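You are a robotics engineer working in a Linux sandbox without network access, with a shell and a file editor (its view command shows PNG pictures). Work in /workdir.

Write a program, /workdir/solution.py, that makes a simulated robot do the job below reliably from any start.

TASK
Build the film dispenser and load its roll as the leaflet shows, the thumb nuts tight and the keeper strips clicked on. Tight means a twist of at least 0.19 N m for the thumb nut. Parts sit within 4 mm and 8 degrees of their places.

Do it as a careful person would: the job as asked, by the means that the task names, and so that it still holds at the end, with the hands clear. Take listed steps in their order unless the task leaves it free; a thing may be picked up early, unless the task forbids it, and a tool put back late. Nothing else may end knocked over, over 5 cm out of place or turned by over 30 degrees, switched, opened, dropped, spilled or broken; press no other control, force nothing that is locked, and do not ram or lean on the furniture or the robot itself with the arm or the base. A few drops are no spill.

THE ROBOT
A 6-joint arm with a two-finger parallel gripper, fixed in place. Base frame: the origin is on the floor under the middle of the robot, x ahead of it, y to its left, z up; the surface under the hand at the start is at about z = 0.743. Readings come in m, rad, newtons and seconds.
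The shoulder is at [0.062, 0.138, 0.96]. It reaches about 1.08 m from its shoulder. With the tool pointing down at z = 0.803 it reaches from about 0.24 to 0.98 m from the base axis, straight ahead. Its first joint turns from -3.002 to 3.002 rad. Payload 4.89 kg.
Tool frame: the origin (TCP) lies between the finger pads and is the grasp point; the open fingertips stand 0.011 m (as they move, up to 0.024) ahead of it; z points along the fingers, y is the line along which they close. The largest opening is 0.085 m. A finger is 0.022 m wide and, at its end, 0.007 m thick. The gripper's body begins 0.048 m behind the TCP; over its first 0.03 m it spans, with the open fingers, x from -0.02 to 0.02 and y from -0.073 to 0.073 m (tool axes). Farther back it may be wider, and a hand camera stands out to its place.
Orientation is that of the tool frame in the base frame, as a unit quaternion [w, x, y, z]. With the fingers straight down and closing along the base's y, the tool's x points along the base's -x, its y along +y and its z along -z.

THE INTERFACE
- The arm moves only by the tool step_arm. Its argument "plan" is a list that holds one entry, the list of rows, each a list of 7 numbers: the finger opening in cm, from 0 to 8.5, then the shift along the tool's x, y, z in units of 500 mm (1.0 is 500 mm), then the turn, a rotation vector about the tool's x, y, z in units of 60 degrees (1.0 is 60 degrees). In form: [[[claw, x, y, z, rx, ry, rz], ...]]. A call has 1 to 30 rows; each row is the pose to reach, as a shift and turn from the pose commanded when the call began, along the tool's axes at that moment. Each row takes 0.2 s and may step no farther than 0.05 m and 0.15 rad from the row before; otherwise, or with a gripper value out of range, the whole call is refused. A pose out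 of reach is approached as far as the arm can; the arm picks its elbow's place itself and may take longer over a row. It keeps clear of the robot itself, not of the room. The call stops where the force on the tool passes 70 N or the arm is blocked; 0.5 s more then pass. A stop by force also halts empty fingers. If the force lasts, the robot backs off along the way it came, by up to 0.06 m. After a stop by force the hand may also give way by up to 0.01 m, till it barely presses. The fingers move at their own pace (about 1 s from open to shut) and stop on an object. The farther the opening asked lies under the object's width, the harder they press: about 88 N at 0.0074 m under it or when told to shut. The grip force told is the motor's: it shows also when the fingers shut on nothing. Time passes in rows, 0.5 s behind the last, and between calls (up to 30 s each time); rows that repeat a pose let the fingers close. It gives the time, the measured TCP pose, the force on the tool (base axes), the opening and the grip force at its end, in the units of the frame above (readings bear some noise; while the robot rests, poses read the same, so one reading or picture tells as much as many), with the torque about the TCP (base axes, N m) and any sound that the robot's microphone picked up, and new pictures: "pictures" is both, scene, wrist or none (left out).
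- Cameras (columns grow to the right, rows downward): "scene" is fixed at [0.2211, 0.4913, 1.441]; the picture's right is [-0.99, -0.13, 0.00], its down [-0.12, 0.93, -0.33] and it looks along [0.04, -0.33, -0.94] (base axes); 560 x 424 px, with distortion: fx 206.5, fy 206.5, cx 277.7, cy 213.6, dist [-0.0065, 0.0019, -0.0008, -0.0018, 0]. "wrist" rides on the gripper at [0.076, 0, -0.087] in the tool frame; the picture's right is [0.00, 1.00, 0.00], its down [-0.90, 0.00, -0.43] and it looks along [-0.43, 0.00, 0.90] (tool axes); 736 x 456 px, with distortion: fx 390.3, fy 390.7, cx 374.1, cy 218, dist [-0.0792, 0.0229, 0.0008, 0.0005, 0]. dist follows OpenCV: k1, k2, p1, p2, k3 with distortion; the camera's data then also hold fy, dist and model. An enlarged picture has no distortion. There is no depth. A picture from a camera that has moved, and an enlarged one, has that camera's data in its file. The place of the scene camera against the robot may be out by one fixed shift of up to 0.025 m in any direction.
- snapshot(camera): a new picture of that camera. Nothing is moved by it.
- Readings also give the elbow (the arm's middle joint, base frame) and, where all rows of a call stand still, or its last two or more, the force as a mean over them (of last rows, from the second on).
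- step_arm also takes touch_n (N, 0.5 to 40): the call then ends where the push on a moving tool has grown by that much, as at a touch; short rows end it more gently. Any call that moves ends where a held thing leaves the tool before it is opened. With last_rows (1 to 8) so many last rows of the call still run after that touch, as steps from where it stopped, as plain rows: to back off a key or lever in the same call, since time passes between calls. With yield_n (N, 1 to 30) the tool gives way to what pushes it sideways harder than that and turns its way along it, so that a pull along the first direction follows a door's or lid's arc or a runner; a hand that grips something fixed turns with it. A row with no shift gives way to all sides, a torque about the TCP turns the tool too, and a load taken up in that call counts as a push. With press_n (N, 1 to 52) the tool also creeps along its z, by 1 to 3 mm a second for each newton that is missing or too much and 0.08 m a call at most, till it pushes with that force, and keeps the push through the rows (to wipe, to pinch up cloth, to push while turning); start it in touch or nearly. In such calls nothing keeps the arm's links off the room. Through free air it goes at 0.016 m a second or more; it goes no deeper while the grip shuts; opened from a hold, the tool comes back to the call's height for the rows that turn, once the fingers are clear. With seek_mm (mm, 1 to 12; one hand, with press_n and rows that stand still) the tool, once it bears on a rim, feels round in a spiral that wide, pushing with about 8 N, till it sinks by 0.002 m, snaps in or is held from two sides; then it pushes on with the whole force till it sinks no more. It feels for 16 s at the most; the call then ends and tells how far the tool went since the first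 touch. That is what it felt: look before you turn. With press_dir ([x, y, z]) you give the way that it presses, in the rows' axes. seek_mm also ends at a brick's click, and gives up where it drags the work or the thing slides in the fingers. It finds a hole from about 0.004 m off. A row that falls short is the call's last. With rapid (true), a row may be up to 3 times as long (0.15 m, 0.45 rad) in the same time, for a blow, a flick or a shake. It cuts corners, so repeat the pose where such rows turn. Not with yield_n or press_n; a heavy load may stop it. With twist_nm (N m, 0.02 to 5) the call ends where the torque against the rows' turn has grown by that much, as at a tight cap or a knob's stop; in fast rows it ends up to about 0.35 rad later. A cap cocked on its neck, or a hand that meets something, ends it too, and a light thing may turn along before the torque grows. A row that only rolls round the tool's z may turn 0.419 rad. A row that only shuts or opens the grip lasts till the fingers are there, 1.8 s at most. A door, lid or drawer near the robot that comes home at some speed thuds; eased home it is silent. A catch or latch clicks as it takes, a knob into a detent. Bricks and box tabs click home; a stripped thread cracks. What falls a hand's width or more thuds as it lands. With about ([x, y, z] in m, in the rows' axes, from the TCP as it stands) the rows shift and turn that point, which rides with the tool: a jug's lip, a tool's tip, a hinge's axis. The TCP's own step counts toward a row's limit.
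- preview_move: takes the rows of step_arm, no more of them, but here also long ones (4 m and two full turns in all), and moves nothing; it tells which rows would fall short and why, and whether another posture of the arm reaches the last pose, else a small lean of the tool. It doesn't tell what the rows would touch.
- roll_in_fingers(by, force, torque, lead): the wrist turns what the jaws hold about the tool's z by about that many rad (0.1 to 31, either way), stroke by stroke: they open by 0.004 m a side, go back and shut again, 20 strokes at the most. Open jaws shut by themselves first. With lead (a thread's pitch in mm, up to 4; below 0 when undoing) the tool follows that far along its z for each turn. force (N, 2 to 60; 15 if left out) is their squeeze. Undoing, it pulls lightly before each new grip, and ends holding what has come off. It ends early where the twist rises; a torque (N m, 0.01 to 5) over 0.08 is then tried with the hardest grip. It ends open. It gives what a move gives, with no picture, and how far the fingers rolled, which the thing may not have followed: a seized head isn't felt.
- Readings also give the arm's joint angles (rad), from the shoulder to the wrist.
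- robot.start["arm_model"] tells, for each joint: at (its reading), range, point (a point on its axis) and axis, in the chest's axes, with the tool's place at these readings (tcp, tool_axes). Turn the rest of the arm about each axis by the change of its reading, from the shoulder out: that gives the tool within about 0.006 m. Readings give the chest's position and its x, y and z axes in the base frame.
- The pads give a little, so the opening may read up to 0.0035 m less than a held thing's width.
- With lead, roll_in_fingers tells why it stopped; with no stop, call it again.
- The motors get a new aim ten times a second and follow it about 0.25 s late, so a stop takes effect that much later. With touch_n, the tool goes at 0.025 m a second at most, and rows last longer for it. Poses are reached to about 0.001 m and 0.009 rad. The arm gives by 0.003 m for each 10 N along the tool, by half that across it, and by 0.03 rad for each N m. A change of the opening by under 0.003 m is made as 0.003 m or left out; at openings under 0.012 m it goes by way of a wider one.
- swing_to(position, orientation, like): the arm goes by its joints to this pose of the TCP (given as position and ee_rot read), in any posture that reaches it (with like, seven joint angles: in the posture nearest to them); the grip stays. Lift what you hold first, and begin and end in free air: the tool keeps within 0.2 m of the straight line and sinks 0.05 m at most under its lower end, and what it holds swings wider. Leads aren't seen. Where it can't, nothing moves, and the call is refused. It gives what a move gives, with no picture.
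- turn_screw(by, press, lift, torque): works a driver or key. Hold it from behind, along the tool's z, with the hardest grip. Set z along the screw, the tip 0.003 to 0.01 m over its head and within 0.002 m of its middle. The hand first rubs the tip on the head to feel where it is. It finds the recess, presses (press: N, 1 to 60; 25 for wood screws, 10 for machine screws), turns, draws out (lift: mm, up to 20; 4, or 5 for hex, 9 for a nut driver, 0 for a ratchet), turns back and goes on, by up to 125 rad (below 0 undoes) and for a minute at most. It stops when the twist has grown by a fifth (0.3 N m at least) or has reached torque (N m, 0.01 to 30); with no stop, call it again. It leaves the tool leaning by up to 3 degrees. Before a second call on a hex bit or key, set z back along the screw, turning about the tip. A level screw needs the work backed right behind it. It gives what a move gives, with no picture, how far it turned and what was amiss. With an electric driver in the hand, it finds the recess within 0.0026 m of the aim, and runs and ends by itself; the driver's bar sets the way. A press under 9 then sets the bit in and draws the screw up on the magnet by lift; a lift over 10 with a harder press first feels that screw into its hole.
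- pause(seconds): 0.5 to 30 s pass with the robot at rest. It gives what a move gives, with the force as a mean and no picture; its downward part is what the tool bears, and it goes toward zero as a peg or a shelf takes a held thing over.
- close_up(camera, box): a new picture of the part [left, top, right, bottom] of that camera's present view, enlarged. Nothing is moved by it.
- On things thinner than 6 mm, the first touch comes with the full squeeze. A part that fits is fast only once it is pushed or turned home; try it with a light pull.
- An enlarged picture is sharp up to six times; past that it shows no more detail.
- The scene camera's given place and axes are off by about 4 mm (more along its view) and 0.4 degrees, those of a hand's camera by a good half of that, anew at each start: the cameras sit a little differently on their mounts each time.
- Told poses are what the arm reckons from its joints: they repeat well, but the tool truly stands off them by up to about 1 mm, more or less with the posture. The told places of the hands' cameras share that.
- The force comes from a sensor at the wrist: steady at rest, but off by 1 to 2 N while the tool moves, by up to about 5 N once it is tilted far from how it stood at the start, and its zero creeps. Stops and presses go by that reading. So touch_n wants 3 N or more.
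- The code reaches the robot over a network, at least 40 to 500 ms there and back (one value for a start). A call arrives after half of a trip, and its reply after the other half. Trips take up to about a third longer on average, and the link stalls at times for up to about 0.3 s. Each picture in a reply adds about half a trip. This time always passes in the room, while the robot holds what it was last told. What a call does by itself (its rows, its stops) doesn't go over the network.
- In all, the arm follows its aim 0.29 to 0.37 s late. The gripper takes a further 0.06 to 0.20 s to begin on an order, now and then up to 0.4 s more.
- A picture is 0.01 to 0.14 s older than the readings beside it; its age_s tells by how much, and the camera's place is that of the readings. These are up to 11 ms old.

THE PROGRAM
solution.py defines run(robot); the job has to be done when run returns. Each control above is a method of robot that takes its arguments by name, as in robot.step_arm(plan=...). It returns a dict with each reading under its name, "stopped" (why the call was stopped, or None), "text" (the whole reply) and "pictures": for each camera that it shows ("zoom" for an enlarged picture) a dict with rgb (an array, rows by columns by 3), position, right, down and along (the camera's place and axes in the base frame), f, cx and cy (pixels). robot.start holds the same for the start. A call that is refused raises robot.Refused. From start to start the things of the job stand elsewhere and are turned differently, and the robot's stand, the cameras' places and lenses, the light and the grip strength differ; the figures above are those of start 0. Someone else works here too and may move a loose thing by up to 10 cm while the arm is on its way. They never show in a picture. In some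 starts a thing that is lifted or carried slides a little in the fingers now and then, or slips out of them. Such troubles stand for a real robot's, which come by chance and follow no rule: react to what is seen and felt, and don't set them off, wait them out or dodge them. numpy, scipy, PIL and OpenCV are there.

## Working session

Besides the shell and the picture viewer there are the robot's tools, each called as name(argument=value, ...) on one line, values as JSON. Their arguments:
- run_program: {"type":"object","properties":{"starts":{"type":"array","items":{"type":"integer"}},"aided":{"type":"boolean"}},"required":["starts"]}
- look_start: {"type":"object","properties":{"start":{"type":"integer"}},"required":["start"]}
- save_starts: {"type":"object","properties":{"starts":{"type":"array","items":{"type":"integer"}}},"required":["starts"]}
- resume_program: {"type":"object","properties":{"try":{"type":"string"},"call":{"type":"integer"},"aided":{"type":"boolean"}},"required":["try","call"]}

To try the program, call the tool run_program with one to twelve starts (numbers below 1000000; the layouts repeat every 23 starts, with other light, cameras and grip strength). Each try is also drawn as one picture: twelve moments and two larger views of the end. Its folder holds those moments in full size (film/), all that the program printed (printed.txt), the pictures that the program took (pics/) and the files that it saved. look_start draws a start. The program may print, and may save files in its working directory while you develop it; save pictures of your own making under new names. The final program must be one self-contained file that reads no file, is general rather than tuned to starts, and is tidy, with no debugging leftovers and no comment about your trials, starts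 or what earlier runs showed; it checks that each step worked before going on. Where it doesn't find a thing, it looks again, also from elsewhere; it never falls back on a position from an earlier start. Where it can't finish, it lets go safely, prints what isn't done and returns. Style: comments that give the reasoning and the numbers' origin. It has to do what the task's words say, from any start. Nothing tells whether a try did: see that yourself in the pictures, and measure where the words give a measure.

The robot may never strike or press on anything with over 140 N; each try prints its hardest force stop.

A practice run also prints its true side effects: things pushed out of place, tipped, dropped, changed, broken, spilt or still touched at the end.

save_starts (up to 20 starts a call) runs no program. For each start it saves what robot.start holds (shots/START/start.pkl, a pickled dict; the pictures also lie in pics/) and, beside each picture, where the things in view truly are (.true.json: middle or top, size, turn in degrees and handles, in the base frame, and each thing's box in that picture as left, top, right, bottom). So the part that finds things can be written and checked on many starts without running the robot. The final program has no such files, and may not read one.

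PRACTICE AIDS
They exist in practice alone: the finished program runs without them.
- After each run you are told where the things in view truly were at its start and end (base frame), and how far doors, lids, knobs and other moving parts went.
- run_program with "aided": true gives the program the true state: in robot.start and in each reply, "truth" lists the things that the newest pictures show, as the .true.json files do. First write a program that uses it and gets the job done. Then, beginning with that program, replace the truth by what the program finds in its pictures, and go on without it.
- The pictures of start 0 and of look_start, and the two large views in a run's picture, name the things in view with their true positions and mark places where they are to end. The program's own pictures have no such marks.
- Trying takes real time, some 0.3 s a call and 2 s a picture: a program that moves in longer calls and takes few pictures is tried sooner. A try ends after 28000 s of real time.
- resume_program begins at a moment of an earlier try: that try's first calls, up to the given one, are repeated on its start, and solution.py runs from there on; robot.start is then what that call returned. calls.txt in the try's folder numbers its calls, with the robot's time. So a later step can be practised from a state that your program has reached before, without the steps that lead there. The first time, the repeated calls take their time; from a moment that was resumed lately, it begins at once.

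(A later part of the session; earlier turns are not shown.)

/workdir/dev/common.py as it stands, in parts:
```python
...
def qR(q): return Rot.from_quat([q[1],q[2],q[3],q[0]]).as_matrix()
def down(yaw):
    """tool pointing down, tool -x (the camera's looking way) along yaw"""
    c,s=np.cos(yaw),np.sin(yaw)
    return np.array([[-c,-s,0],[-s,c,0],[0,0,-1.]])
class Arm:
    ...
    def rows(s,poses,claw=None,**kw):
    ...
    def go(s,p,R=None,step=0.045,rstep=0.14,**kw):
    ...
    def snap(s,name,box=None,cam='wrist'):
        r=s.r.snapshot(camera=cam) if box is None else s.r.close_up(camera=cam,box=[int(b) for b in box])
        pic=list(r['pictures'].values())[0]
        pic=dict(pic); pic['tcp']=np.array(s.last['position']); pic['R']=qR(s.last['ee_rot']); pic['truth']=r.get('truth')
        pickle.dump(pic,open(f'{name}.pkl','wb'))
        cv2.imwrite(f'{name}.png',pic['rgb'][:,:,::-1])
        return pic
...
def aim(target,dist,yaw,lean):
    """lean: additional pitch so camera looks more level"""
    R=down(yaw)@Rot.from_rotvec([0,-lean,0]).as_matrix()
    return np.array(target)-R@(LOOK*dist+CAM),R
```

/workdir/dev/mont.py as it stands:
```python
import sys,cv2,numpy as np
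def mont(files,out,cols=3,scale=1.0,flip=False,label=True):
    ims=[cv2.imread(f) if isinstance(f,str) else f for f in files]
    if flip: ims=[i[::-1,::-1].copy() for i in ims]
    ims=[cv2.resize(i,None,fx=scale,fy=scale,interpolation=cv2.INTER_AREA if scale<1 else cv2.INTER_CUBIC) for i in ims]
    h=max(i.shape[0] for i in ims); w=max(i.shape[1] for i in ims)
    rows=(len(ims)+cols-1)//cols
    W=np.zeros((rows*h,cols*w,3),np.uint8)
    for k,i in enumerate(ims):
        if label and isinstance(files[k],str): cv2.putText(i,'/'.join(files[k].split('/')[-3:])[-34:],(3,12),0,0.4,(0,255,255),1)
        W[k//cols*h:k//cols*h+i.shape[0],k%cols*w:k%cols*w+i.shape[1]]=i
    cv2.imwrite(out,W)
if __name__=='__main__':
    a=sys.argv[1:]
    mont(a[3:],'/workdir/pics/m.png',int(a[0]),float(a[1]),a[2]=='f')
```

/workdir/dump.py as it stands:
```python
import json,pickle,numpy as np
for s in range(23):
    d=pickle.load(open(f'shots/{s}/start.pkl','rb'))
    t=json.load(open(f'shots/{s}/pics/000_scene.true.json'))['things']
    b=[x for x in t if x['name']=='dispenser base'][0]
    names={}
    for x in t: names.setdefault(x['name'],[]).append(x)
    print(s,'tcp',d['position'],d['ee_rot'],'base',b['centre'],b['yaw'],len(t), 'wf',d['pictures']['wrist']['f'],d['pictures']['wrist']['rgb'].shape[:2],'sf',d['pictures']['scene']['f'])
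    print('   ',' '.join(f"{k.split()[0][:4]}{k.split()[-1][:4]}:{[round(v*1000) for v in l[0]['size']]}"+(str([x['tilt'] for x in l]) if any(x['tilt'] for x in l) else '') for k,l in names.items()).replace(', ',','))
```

```bash
cd /workdir; r=runs/008_start0; head -12 $r/printed.txt; python3 dev/mont.py 3 0.9 f $r/{nut,nut_top,post,keep_a,keep_top,keep_b,dish,dish2,rack,rack1,rack2,roll}.png; cp pics/m.png pics/m1.png; python3 dev/mont.py 3 1 n $r/g{1,2,3,4,5}.png; sed -i 's/range(23)/[0,23,46,1,24,13,36,59]/' dump.py; python3 dump.py; python3 -c "
import pickle
d=pickle.load(open('runs/008_start0/g5.pkl','rb'))
print([t for t in d['truth'] if t['name']=='leaflet'])
d=pickle.load(open('runs/008_start0/rack_f.pkl','rb'))
print(set(t['name'] for t in d['truth']))"
```

```text
nut [-0.0003 -0.0004 -0.0004] [1.237, 0.733, 0.0, 2.007, 3.463, 1.909, 0.36]
nut_top [-0.0001 -0.0001  0.0005] [1.03, 1.016, 0.0, 0.77, 1.367, 1.457, 0.258]
post [-0.0003 -0.0001  0.0003] [1.084, 0.764, 0.0, 1.745, 3.18, 1.782, 0.257]
keep_a [ 0.0003 -0.0003  0.0001] [1.115, 0.572, 0.0, 2.463, 3.73, 1.826, 0.288]
keep_top [-0.      0.0003  0.0002] [1.133, 0.621, 0.0, 1.517, 1.957, 1.97, -1.134]
keep_b [ 0.0003 -0.0005  0.0001] [0.56, 0.487, 0.0, 1.937, 2.304, 0.972, -1.784]
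dish [ 0.0004 -0.0006  0.0006] [0.656, 0.138, 0.0, 2.269, 2.409, 1.569, -0.093]
dish2 [0.0081 0.0062 0.0021] [0.586, 0.143, 0.0, 2.775, 3.428, 1.489, -0.143]
rack [ 0.0149  0.0136 -0.0199] [0.051, 0.983, 0.0, 0.609, 1.246, 1.852, -0.651]
rack1 [ 0.008   0.0075 -0.0179] [0.105, 0.85, 0.0, 1.124, 1.616, 1.836, -0.6]
rack2 [ 0.0089  0.0082 -0.0155] [0.288, 0.545, 0.0, 1.843, 2.583, 2.068, 1.004]
roll [ 0.0104  0.0098 -0.0332] [0.37, 0.801, 0.0, 1.196, 2.077, 1.672, 0.361]
0 tcp [0.5355, 0.1267, 1.0796] [0.0, 0.0, 1.0, 0.0] base [0.573, 0.339, 0.758] -47.0 16 wf 390.3 (456, 736) sf 206.5
    dispbase:[299,207,30] sidechee:[60,123,43] cradroll:[181,22,22] guidbar:[181,12,12] narrroll:[151,42,42] dishpost:[17,17,36] cupdish:[71,71,22] thumnut:[24,24,17] keepstri:[13,130,12]
23 tcp [0.4413, 0.2761, 0.9952] [0.0, 0.0, 1.0, 0.0] base [0.573, 0.339, 0.758] -47.0 14 wf 390.3 (456, 736) sf 219.5
    dispbase:[299,207,30] sidechee:[60,123,43] cradroll:[181,22,22] guidbar:[181,12,12] narrroll:[151,42,42] cupdish:[71,71,22] thumnut:[24,24,17] keepstri:[13,130,12]
46 tcp [0.5778, -0.071, 1.0591] [0.0, -0.001, 1.0, -0.001] base [0.573, 0.339, 0.758] -47.0 16 wf 390.3 (456, 736) sf 197.1
    dispbase:[299,207,30] sidechee:[60,123,43] cradroll:[181,22,22] guidbar:[181,12,12] narrroll:[151,42,42] dishpost:[17,17,36] cupdish:[71,71,22] thumnut:[24,24,17] keepstri:[13,130,12]
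1 tcp [0.3254, 0.5427, 1.0723] [0.0, -0.001, 1.0, 0.0] base [0.599, 0.331, 0.748] -48.0 15 wf 390.3 (456, 736) sf 231.1
    dispbase:[322,223,32] sidechee:[64,133,46] cradroll:[195,24,24][0,9] guidbar:[195,13,13][0,1] narrroll:[163,45,45][2] cupdish:[76,76,24] thumnut:[26,26,18] keepstri:[14,140,13]
24 tcp [0.3327, 0.3986, 1.032] [0.0, -0.001, 1.0, 0.0] base [0.599, 0.331, 0.748] -48.0 16 wf 390.3 (456, 736) sf 228.8
    dispbase:[322,223,32] sidechee:[64,133,46] cradroll:[195,24,24][0,8] guidbar:[195,13,13][0,1] narrroll:[163,45,45][2] dishpost:[18,18,38] cupdish:[76,76,24] thumnut:[26,26,18] keepstri:[14,140,13]
13 tcp [0.4749, -0.3925, 1.0863] [0.0, 0.0, 1.0, 0.0] base [0.61, -0.298, 0.761] -128.0 16 wf 390.3 (456, 736) sf 300.3
    dispbase:[299,208,30] sidechee:[60,123,43] cradroll:[181,22,22][3,0] guidbar:[181,12,12] narrroll:[152,42,42] dishpost:[17,17,36] cupdish:[71,71,22] thumnut:[24,24,17] keepstri:[13,130,12]
36 tcp [0.5206, -0.3588, 1.0433] [0.0, 0.0, 1.0, 0.0] base [0.61, -0.298, 0.761] -128.0 16 wf 390.3 (456, 736) sf 260.9
    dispbase:[299,208,30] sidechee:[60,123,43] cradroll:[181,22,22][3,0] guidbar:[181,12,12] narrroll:[152,42,42] dishpost:[17,17,36] cupdish:[71,71,22] thumnut:[24,24,17] keepstri:[13,130,12]
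59 tcp [0.5047, -0.1126, 1.0183] [0.0, -0.001, 1.0, 0.0] base [0.61, -0.298, 0.761] -128.0 16 wf 390.3 (456, 736) sf 246.8
    dispbase:[299,208,30] sidechee:[60,123,43] cradroll:[181,22,22][3,0] guidbar:[181,12,12] narrroll:[152,42,42] dishpost:[17,17,36] cupdish:[71,71,22] thumnut:[24,24,17] keepstri:[13,130,12]
[]
{'cup dish', 'keeper strip', 'dish post', 'narrow film roll', 'dispenser base', 'side cheek', 'thumb nut', 'cradle roller', 'guide bar'}
```

View /workdir/pics/m1.png

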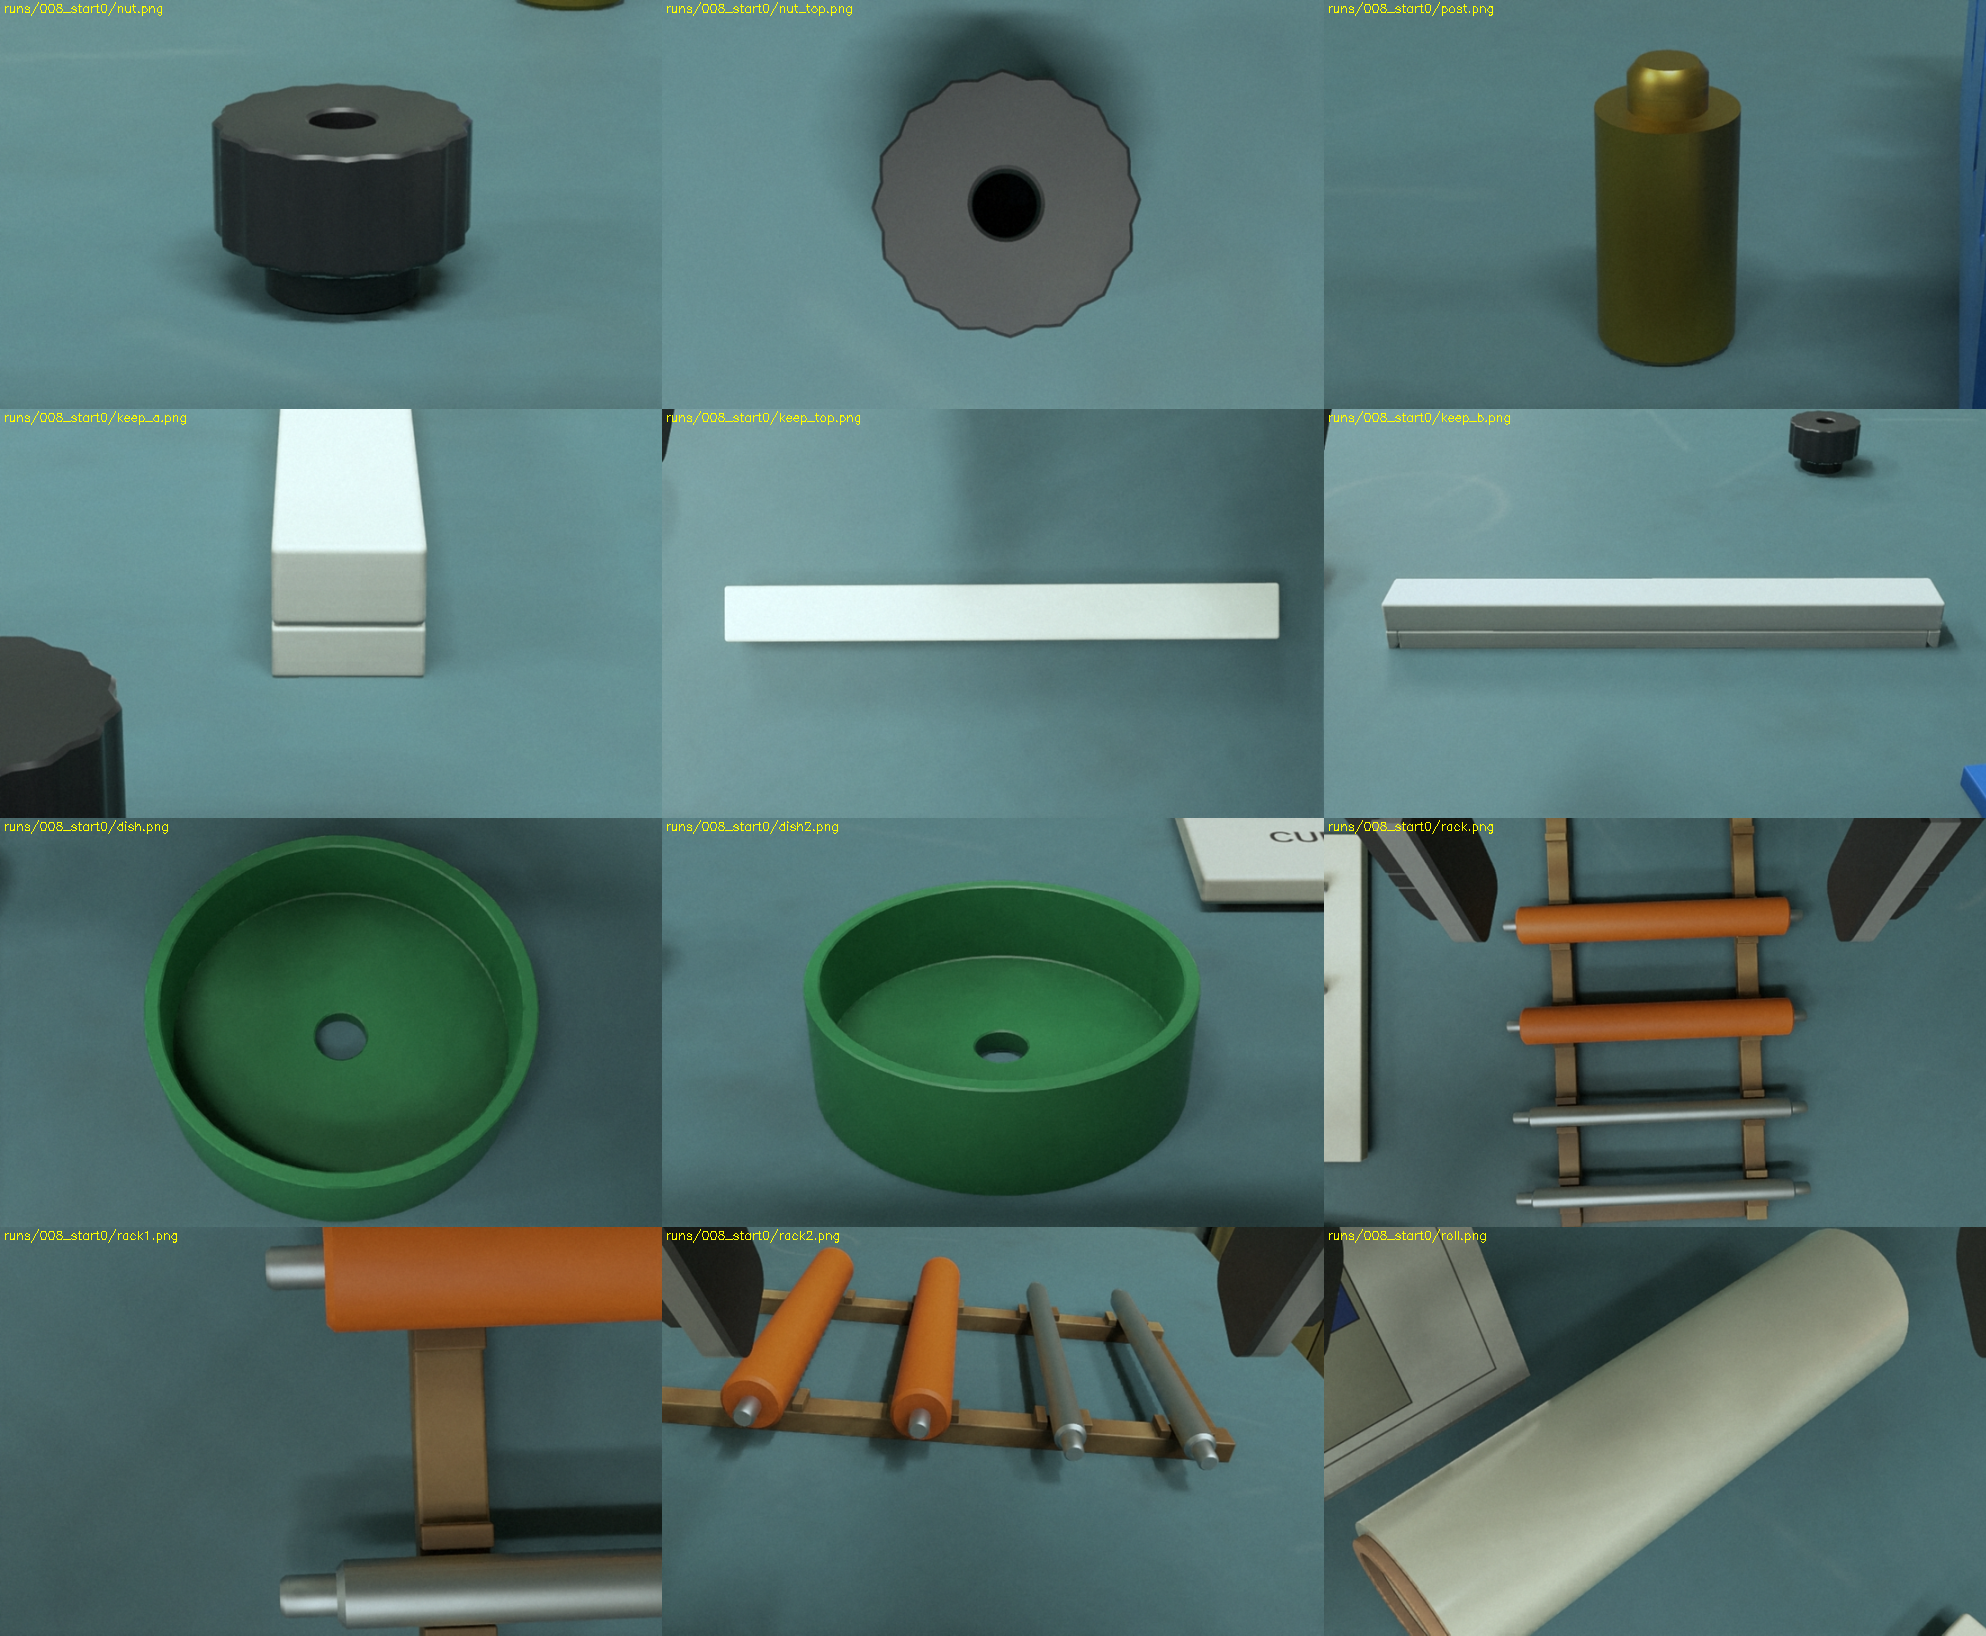

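View /workdir/pics/m.png

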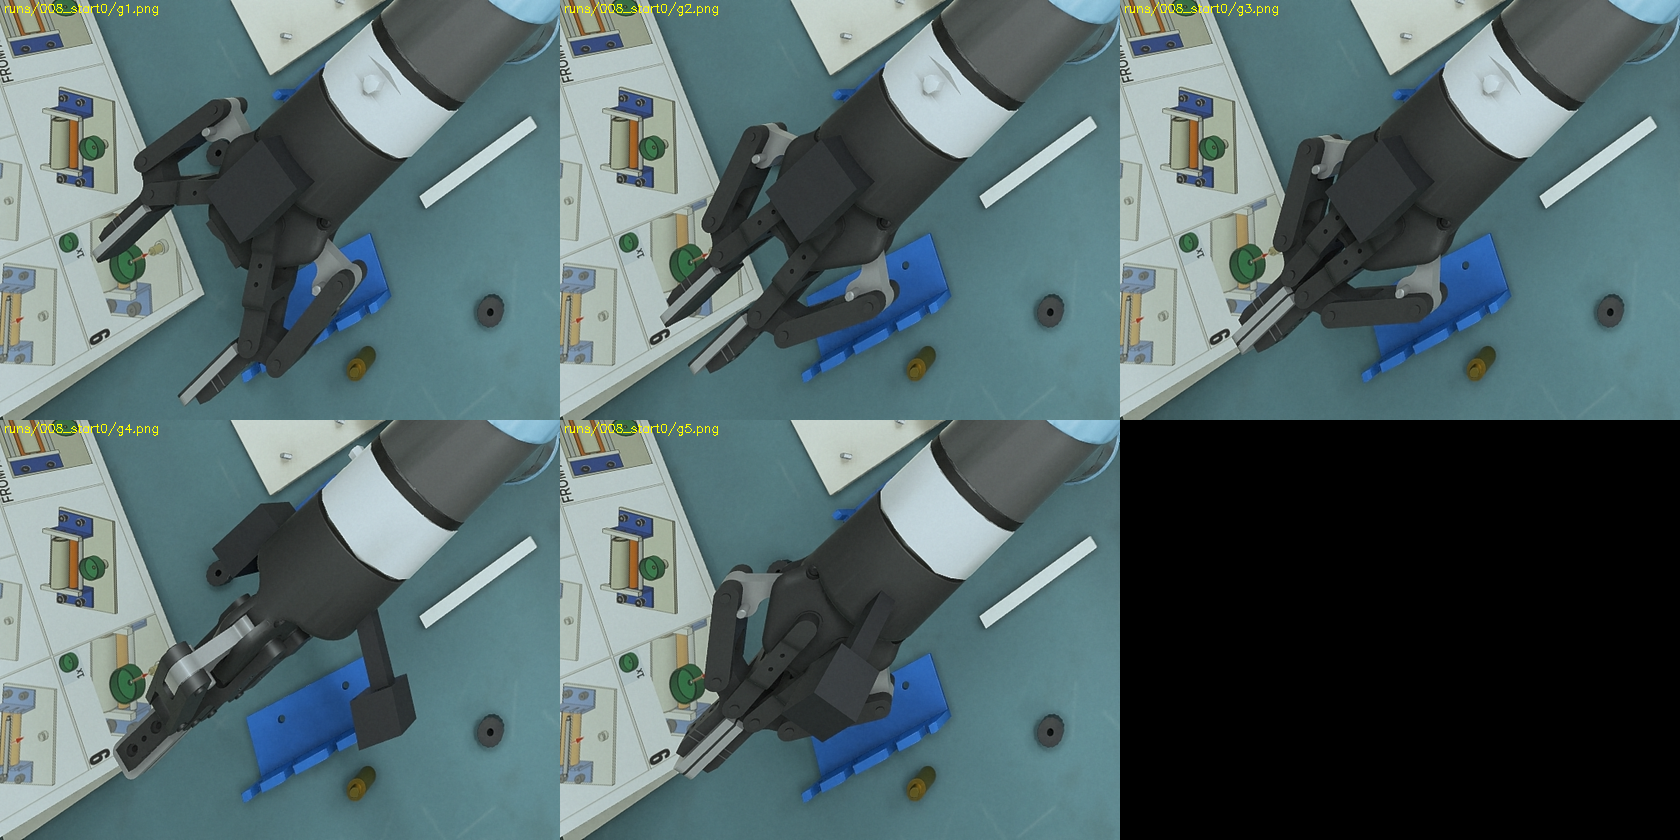

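```bash
cd /workdir; cat > dev/lay.py <<'EOF'
import json,numpy as np,cv2
ims=[]
for s in range(23):
    t=json.load(open(f'shots/{s}/pics/000_scene.true.json'))['things']
    t2=json.load(open(f'shots/{s}/pics/000_wrist.true.json'))['things']
    for x in t2:
        if not any(x['centre']==y['centre'] for y in t): t.append(x)
    b=[x for x in t if x['name']=='dispenser base'][0]
    rs=[(round(float(np.hypot(x['centre'][0]-0.06,x['centre'][1])),3),x['name']) for x in t if x['name']!='leaflet']
    lf=[x for x in t if x['name'] not in ('dispenser base','side cheek','cradle roller','guide bar','narrow film roll','dish post','cup dish','thumb nut','keeper strip')]
    z0=b['foot_top_z'][0]
    print(s,z0,'base r %.3f'%rs[0][0],min(rs),max(rs),[(x['name'],x['centre'],x['size'],x['yaw']) for x in lf],[(x['name'][0],round((x['foot_top_z'][0]-z0)*1000),round((x['foot_top_z'][1]-x['foot_top_z'][0]-x['size'][1])*1000)) for x in t if x['name'] in('cradle roller','guide bar')])
    im=np.full((300,480,3),60,np.uint8)
    yaw=np.radians(b['yaw'] if b['yaw']<0 else b['yaw']-180)
    M=np.array([[np.cos(yaw),np.sin(yaw)],[np.sin(yaw),-np.cos(yaw)]])*400
    f=lambda p:(M@(np.array(p[:2])-b['centre'][:2])+[260,140])
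    col={'dispenser base':(200,220,220),'side cheek':(255,100,0),'cradle roller':(0,120,255),'guide bar':(150,150,150),'narrow film roll':(150,200,200),'dish post':(0,220,220),'cup dish':(0,200,0),'thumb nut':(0,0,0),'keeper strip':(255,255,255)}
    for x in t:
        a=np.radians(x['yaw']); ex=np.array([np.cos(a),np.sin(a)])*x['size'][0]/2; ey=np.array([-np.sin(a),np.cos(a)])*x['size'][1]/2; c=np.array(x['centre'][:2])
        if x['name'] in('cup dish','thumb nut','dish post'): cv2.circle(im,tuple(int(v) for v in f(c)),int(x['size'][0]*200+.5),col[x['name']],-1)
        else: cv2.fillPoly(im,[np.int32([f(c+i*ex+j*ey) for i,j in((1,1),(1,-1),(-1,-1),(-1,1))])],col.get(x['name'],(100,100,140)))
    cv2.circle(im,tuple(int(v) for v in f([0.06,0])),int(0.92*400),(0,0,255),1)
    cv2.putText(im,str(s),(5,20),0,0.7,(0,255,255),1); im[0]=255; im[:,0]=255
    ims.append(im)
import sys; sys.path.insert(0,'dev'); from mont import mont
mont(ims,'pics/m.png',4)
EOF
python3 dev/lay.py
```

```text
0 0.743 base r 0.615 (0.452, 'cup dish') (0.823, 'narrow film roll') [] [('c', 10, 0), ('g', 10, 0), ('c', 10, 0), ('g', 10, 0)]
1 0.732 base r 0.633 (0.424, 'keeper strip') (0.916, 'narrow film roll') [] [('c', 11, -1), ('g', 0, 0), ('c', -2, 23), ('g', 8, 4)]
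2 0.743 base r 0.640 (0.45, 'keeper strip') (0.958, 'narrow film roll') [] [('c', 10, 0), ('g', -2, 4), ('c', 10, 0), ('g', 10, 0)]
3 0.743 base r 0.715 (0.507, 'thumb nut') (0.937, 'narrow film roll') [] [('c', -1, 0), ('g', 9, 0), ('c', 9, 0), ('g', 9, 0)]
4 0.743 base r 0.695 (0.555, 'keeper strip') (0.972, 'narrow film roll') [] [('c', 11, 0), ('g', 11, 0), ('c', 11, 0), ('g', 11, 0)]
5 0.731 base r 0.750 (0.535, 'thumb nut') (1.052, 'narrow film roll') [] [('c', 10, -1), ('g', 0, 0), ('c', 10, -1), ('g', 10, 0)]
6 0.733 base r 0.671 (0.491, 'keeper strip') (1.015, 'narrow film roll') [] [('c', 10, 0), ('g', 0, -1), ('c', 10, 0), ('g', 10, -1)]
7 0.743 base r 0.744 (0.561, 'cup dish') (1.029, 'narrow film roll') [] [('c', 10, 0), ('g', 0, 0), ('c', 10, 0), ('g', 10, 0)]
8 0.743 base r 0.679 (0.487, 'cup dish') (1.007, 'narrow film roll') [] [('c', 10, -1), ('g', -2, 4), ('c', 10, -1), ('g', 10, -1)]
9 0.738 base r 0.697 (0.526, 'keeper strip') (0.994, 'narrow film roll') [] [('c', 10, 0), ('g', -3, 6), ('c', 10, 0), ('g', 0, 0)]
10 0.744 base r 0.843 (0.59, 'thumb nut') (1.029, 'narrow film roll') [] [('c', 9, 1), ('g', 9, 0), ('c', 9, 1), ('g', 0, -1)]
11 0.737 base r 0.685 (0.458, 'cup dish') (0.969, 'narrow film roll') [] [('c', 10, 0), ('g', 10, 0), ('c', 10, 0), ('g', 10, 0)]
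12 0.741 base r 0.661 (0.426, 'thumb nut') (0.939, 'narrow film roll') [] [('c', 9, 0), ('g', 0, 0), ('c', 9, 0), ('g', 9, 0)]
13 0.746 base r 0.626 (0.466, 'cradle roller') (0.906, 'side cheek') [] [('c', -1, 11), ('g', 11, 0), ('c', 0, 0), ('g', 11, 0)]
14 0.731 base r 0.696 (0.51, 'keeper strip') (1.049, 'narrow film roll') [] [('c', -1, 19), ('g', 0, 0), ('c', 11, 0), ('g', 0, 0)]
15 0.739 base r 0.659 (0.494, 'keeper strip') (0.981, 'narrow film roll') [] [('c', 11, -1), ('g', 0, 0), ('c', 11, -1), ('g', 10, 2)]
16 0.734 base r 0.761 (0.581, 'keeper strip') (1.049, 'narrow film roll') [] [('c', 10, 0), ('g', 10, 1), ('c', 10, 0), ('g', 10, 1)]
17 0.741 base r 0.688 (0.483, 'keeper strip') (1.003, 'narrow film roll') [] [('c', 10, 0), ('g', 0, 0), ('c', 10, 0), ('g', 10, 0)]
18 0.744 base r 0.739 (0.541, 'cup dish') (0.967, 'guide bar') [] [('c', 10, 0), ('g', 0, 0), ('c', 10, 0), ('g', 0, 0)]
19 0.733 base r 0.683 (0.464, 'cup dish') (1.003, 'narrow film roll') [] [('c', 0, 1), ('g', 10, 0), ('c', -1, 23), ('g', 10, 0)]
20 0.748 base r 0.673 (0.462, 'cup dish') (1.016, 'narrow film roll') [] [('c', 10, -1), ('g', 10, 0), ('c', 10, -1), ('g', 0, 0)]
21 0.736 base r 0.728 (0.533, 'cup dish') (1.067, 'narrow film roll') [] [('c', 10, 1), ('g', 10, 0), ('c', 10, 1), ('g', -1, 15)]
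22 0.738 base r 0.643 (0.43, 'keeper strip') (0.937, 'narrow film roll') [] [('c', 0, 0), ('g', 10, 0), ('c', 10, 1), ('g', 10, 0)]
```

View /workdir/pics/m.png

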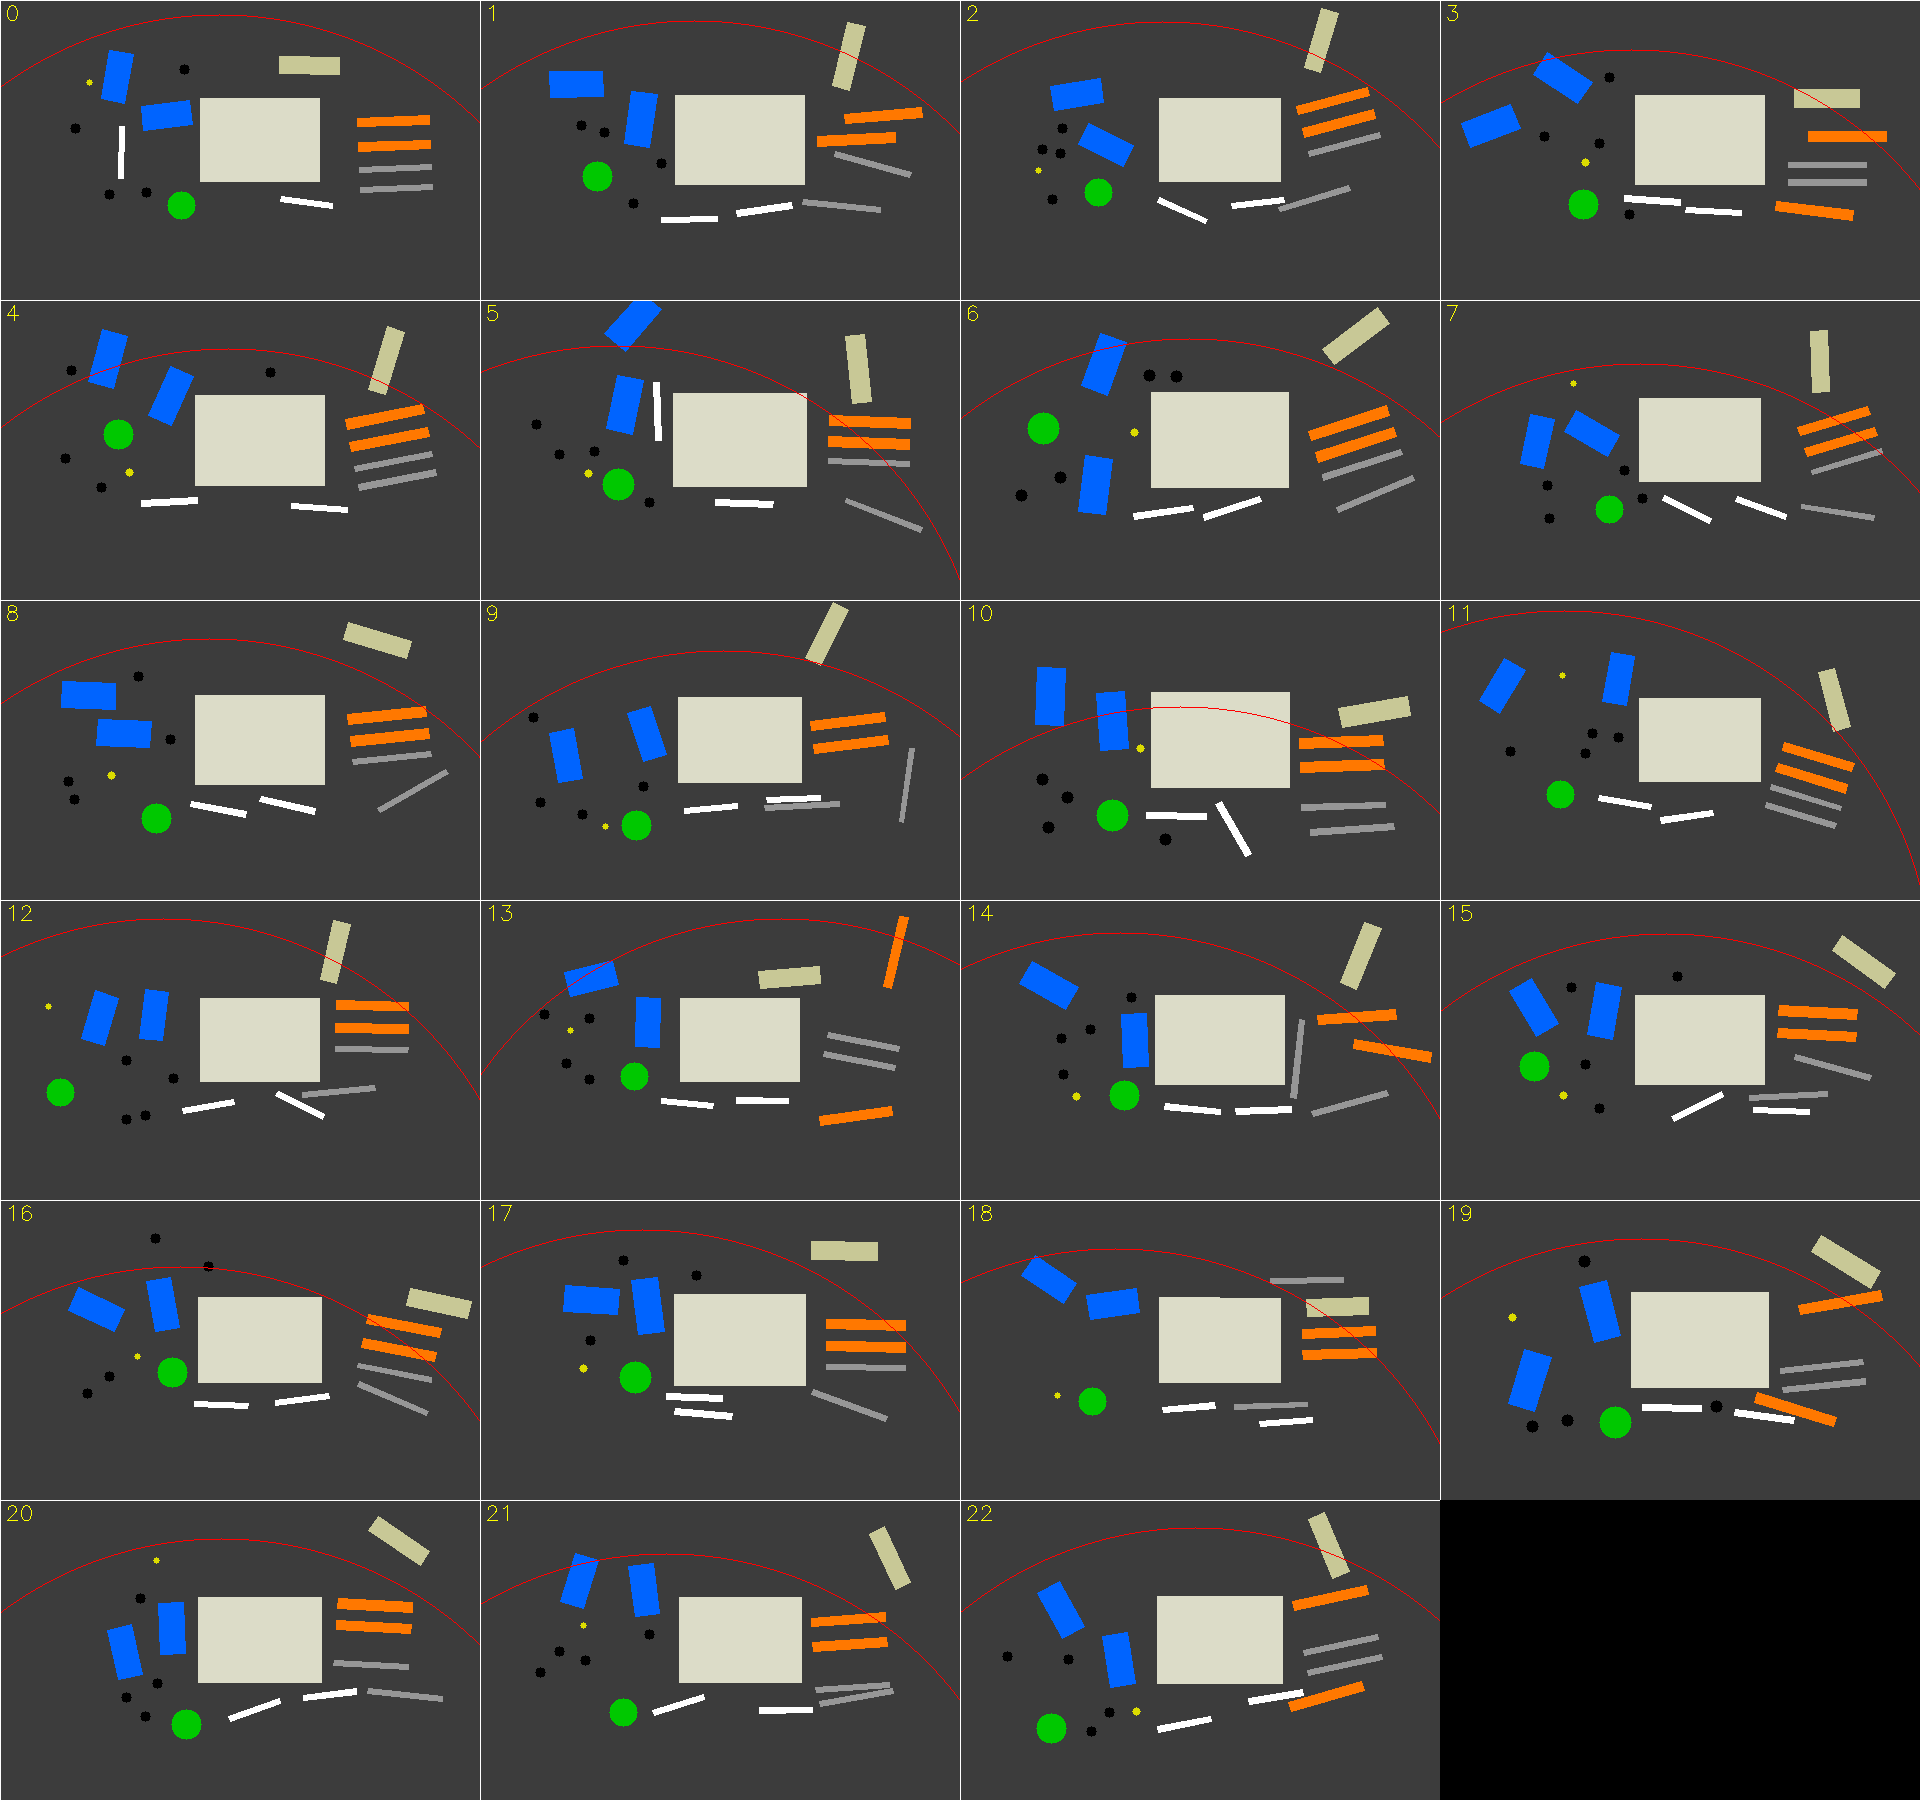

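```bash
cd /workdir; python3 - <<'EOF'
import json,numpy as np,pickle,sys
sys.path.insert(0,'dev')
from common import *
D={}
for s in range(23):
    t=json.load(open(f'shots/{s}/pics/000_scene.true.json'))['things']
    for x in t: D.setdefault(x['name'],{})[s]=np.array(x['size'])*1000
sc={s:D['dispenser base'][s][0]/300 for s in range(23)}
for it in range(5):
    ratio={k:np.mean([v/sc[s] for s,v in d.items()],0) for k,d in D.items()}
    sc={s:sum(ratio[k]@D[k][s] for k in D if s in D[k])/sum(ratio[k]@ratio[k] for k in D if s in D[k]) for s in sc}
for k,v in ratio.items(): print(k,v.round(2))
print({s:round(float(v),4) for s,v in sc.items()})
for s in range(0,23,3):
    d=pickle.load(open(f'shots/{s}/start.pkl','rb')); w=d['pictures']['wrist']; R=qR(d['ee_rot'])
    print((R.T@(w['position']-d['position'])).round(4),(R.T@w['along']).round(4),w['cx'],w['cy'],w['dist'],d['chest position'],d['arm_model']['point'][0])
EOF
cat dev/common.py > solution.py; cat >> solution.py <<'EOF'
def run(robot):
    a=Arm(robot)
    T=robot.start['truth']
    get=lambda n:[t for t in T if t['name']==n]
    b=get('dispenser base')[0]; bc=np.array(b['centre']); by=np.radians(b['yaw']%180-90)
    k=0
    for yaw,lean,dist in ((0,0,.3),(0,-22,.3),(0,25,.3),(80,0,.33),(150,0,.3),(-80,0,.33),(-150,0,.3),(-90,-20,.36),(90,-20,.36),(0,0,.2)):
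        p,R=aim(bc+0.03*np.array([np.cos(by+np.radians(yaw)),np.sin(by+np.radians(yaw)),0]),dist,by+np.radians(yaw),np.radians(lean))
        if yaw in(-80,90,0): a.go(a.p+[0,0,0.0],down(by))
        r=a.go(p,R); r=a.rows([(a.p,a.R)])
        print(k,np.round(np.array(r['position'])-p,4),np.round(Rot.from_matrix(R.T@qR(r['ee_rot'])).as_rotvec(),4),r['joint angles'])
        a.snap(f'b{k}'); a.snap(f'b{k}z',[100,50,636,382]); k+=1
    R=down(by); p0=bc+[0,0,0.05]
    a.go(p0,R,claw=0)
    for d in ([0,0,0],[0,0,0],[.0003,0,0],[.0006,0,0],[.001,0,0],[.001,.0003,0],[.001,.0006,0],[0,0,0],[0,0,-.0003],[0,0,-0.01],[0,0,0]):
        r=a.go(p0+d); print(d,np.round((np.array(r['position'])-a.p)*1000,1),np.round(Rot.from_matrix(R.T@qR(r['ee_rot'])).as_rotvec(),4),r['force'],r['clock'])
    r=a.go(p0-[0,0,0.04],step=0.002,touch_n=4); print(r['text'],r['stopped'])
    r=robot.pause(seconds=0.5); print(r['text'])
    for i in range(4):
        r=a.go(a.p-[0,0,0.0005]); print(r['position'],r['force'])
    ex=np.array([np.cos(by),np.sin(by),0])
    r=a.go(a.p+[0,0,0.05]); print(np.round((np.array(r['position'])-a.p)*1000,1))
    p=bc-ex*(b['size'][1]/2+0.02); p[2]=a.p[2]; a.go(p); p[2]=b['foot_top_z'][0]+0.024+0.003; r=a.go(p,touch_n=5)
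    for i in range(8):
        r=a.go(a.p+ex*0.002); print(r['position'],r['force'])
    a.go(a.p-ex*0.01);a.go(a.p+[0,0,0.1])
EOF
```

```text
dispenser base [300.   208.18  29.98]
side cheek [ 59.99 123.7   43.02]
cradle roller [181.92  22.13  22.13]
guide bar [181.92  12.01  12.01]
narrow film roll [151.94  41.95  41.95]
dish post [16.81 16.81 35.69]
cup dish [71.22 71.22 22.54]
thumb nut [24.29 24.29 16.81]
keeper strip [ 13.   130.35  12.09]
{0: 0.9957, 1: 1.0724, 2: 1.0062, 3: 1.0713, 4: 1.081, 5: 1.1142, 6: 1.1343, 7: 1.0045, 8: 1.0767, 9: 1.0205, 10: 1.1495, 11: 1.0022, 12: 0.9945, 13: 0.997, 14: 1.0704, 15: 1.0699, 16: 1.0265, 17: 1.0902, 18: 1.0069, 19: 1.1459, 20: 1.0273, 21: 1.0169, 22: 1.0456}
[ 0.0771 -0.0007 -0.0865] [-4.303e-01  9.000e-04  9.027e-01] 374.1 218.0 [-0.0792  0.0229  0.0008  0.0005  0.    ] [-0.0001, 0.0001, 0.96] [0.06, 0.0, 0.0]
[ 0.0773 -0.0004 -0.0862] [-0.4313  0.0018  0.9023] 374.1 218.0 [-0.0792  0.0229  0.0008  0.0005  0.    ] [0.0001, -0.0001, 0.9599] [0.06, 0.0, 0.0]
[ 0.0767 -0.0002 -0.0861] [-4.299e-01 -7.000e-04  9.029e-01] 374.1 218.0 [-0.0792  0.0229  0.0008  0.0005  0.    ] [-0.0, -0.0001, 0.9598] [0.06, 0.0, 0.0]
[ 0.0769 -0.0007 -0.0862] [-4.290e-01  6.000e-04  9.033e-01] 374.1 218.0 [-0.0792  0.0229  0.0008  0.0005  0.    ] [-0.0001, 0.0002, 0.9598] [0.06, 0.0, 0.0]
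[ 0.0771 -0.0001 -0.0864] [-0.4306 -0.0019  0.9025] 374.1 218.0 [-0.0792  0.0229  0.0008  0.0005  0.    ] [0.0001, -0.0, 0.9599] [0.06, 0.0, 0.0]
[ 0.0772 -0.0002 -0.086 ] [-4.304e-01  1.000e-04  9.026e-01] 374.1 218.0 [-0.0792  0.0229  0.0008  0.0005  0.    ] [-0.0, -0.0001, 0.96] [0.06, 0.0, 0.0]
[ 0.0766 -0.0003 -0.086 ] [-4.293e-01 -1.000e-04  9.033e-01] 374.1 218.0 [-0.0792  0.0229  0.0008  0.0005  0.    ] [-0.0, -0.0001, 0.9601] [0.06, 0.0, 0.0]
[ 0.077  -0.0002 -0.0862] [-0.4302 -0.0012  0.9027] 374.1 218.0 [-0.0792  0.0229  0.0008  0.0005  0.    ] [0.0001, -0.0001, 0.9598] [0.06, 0.0, 0.0]
```

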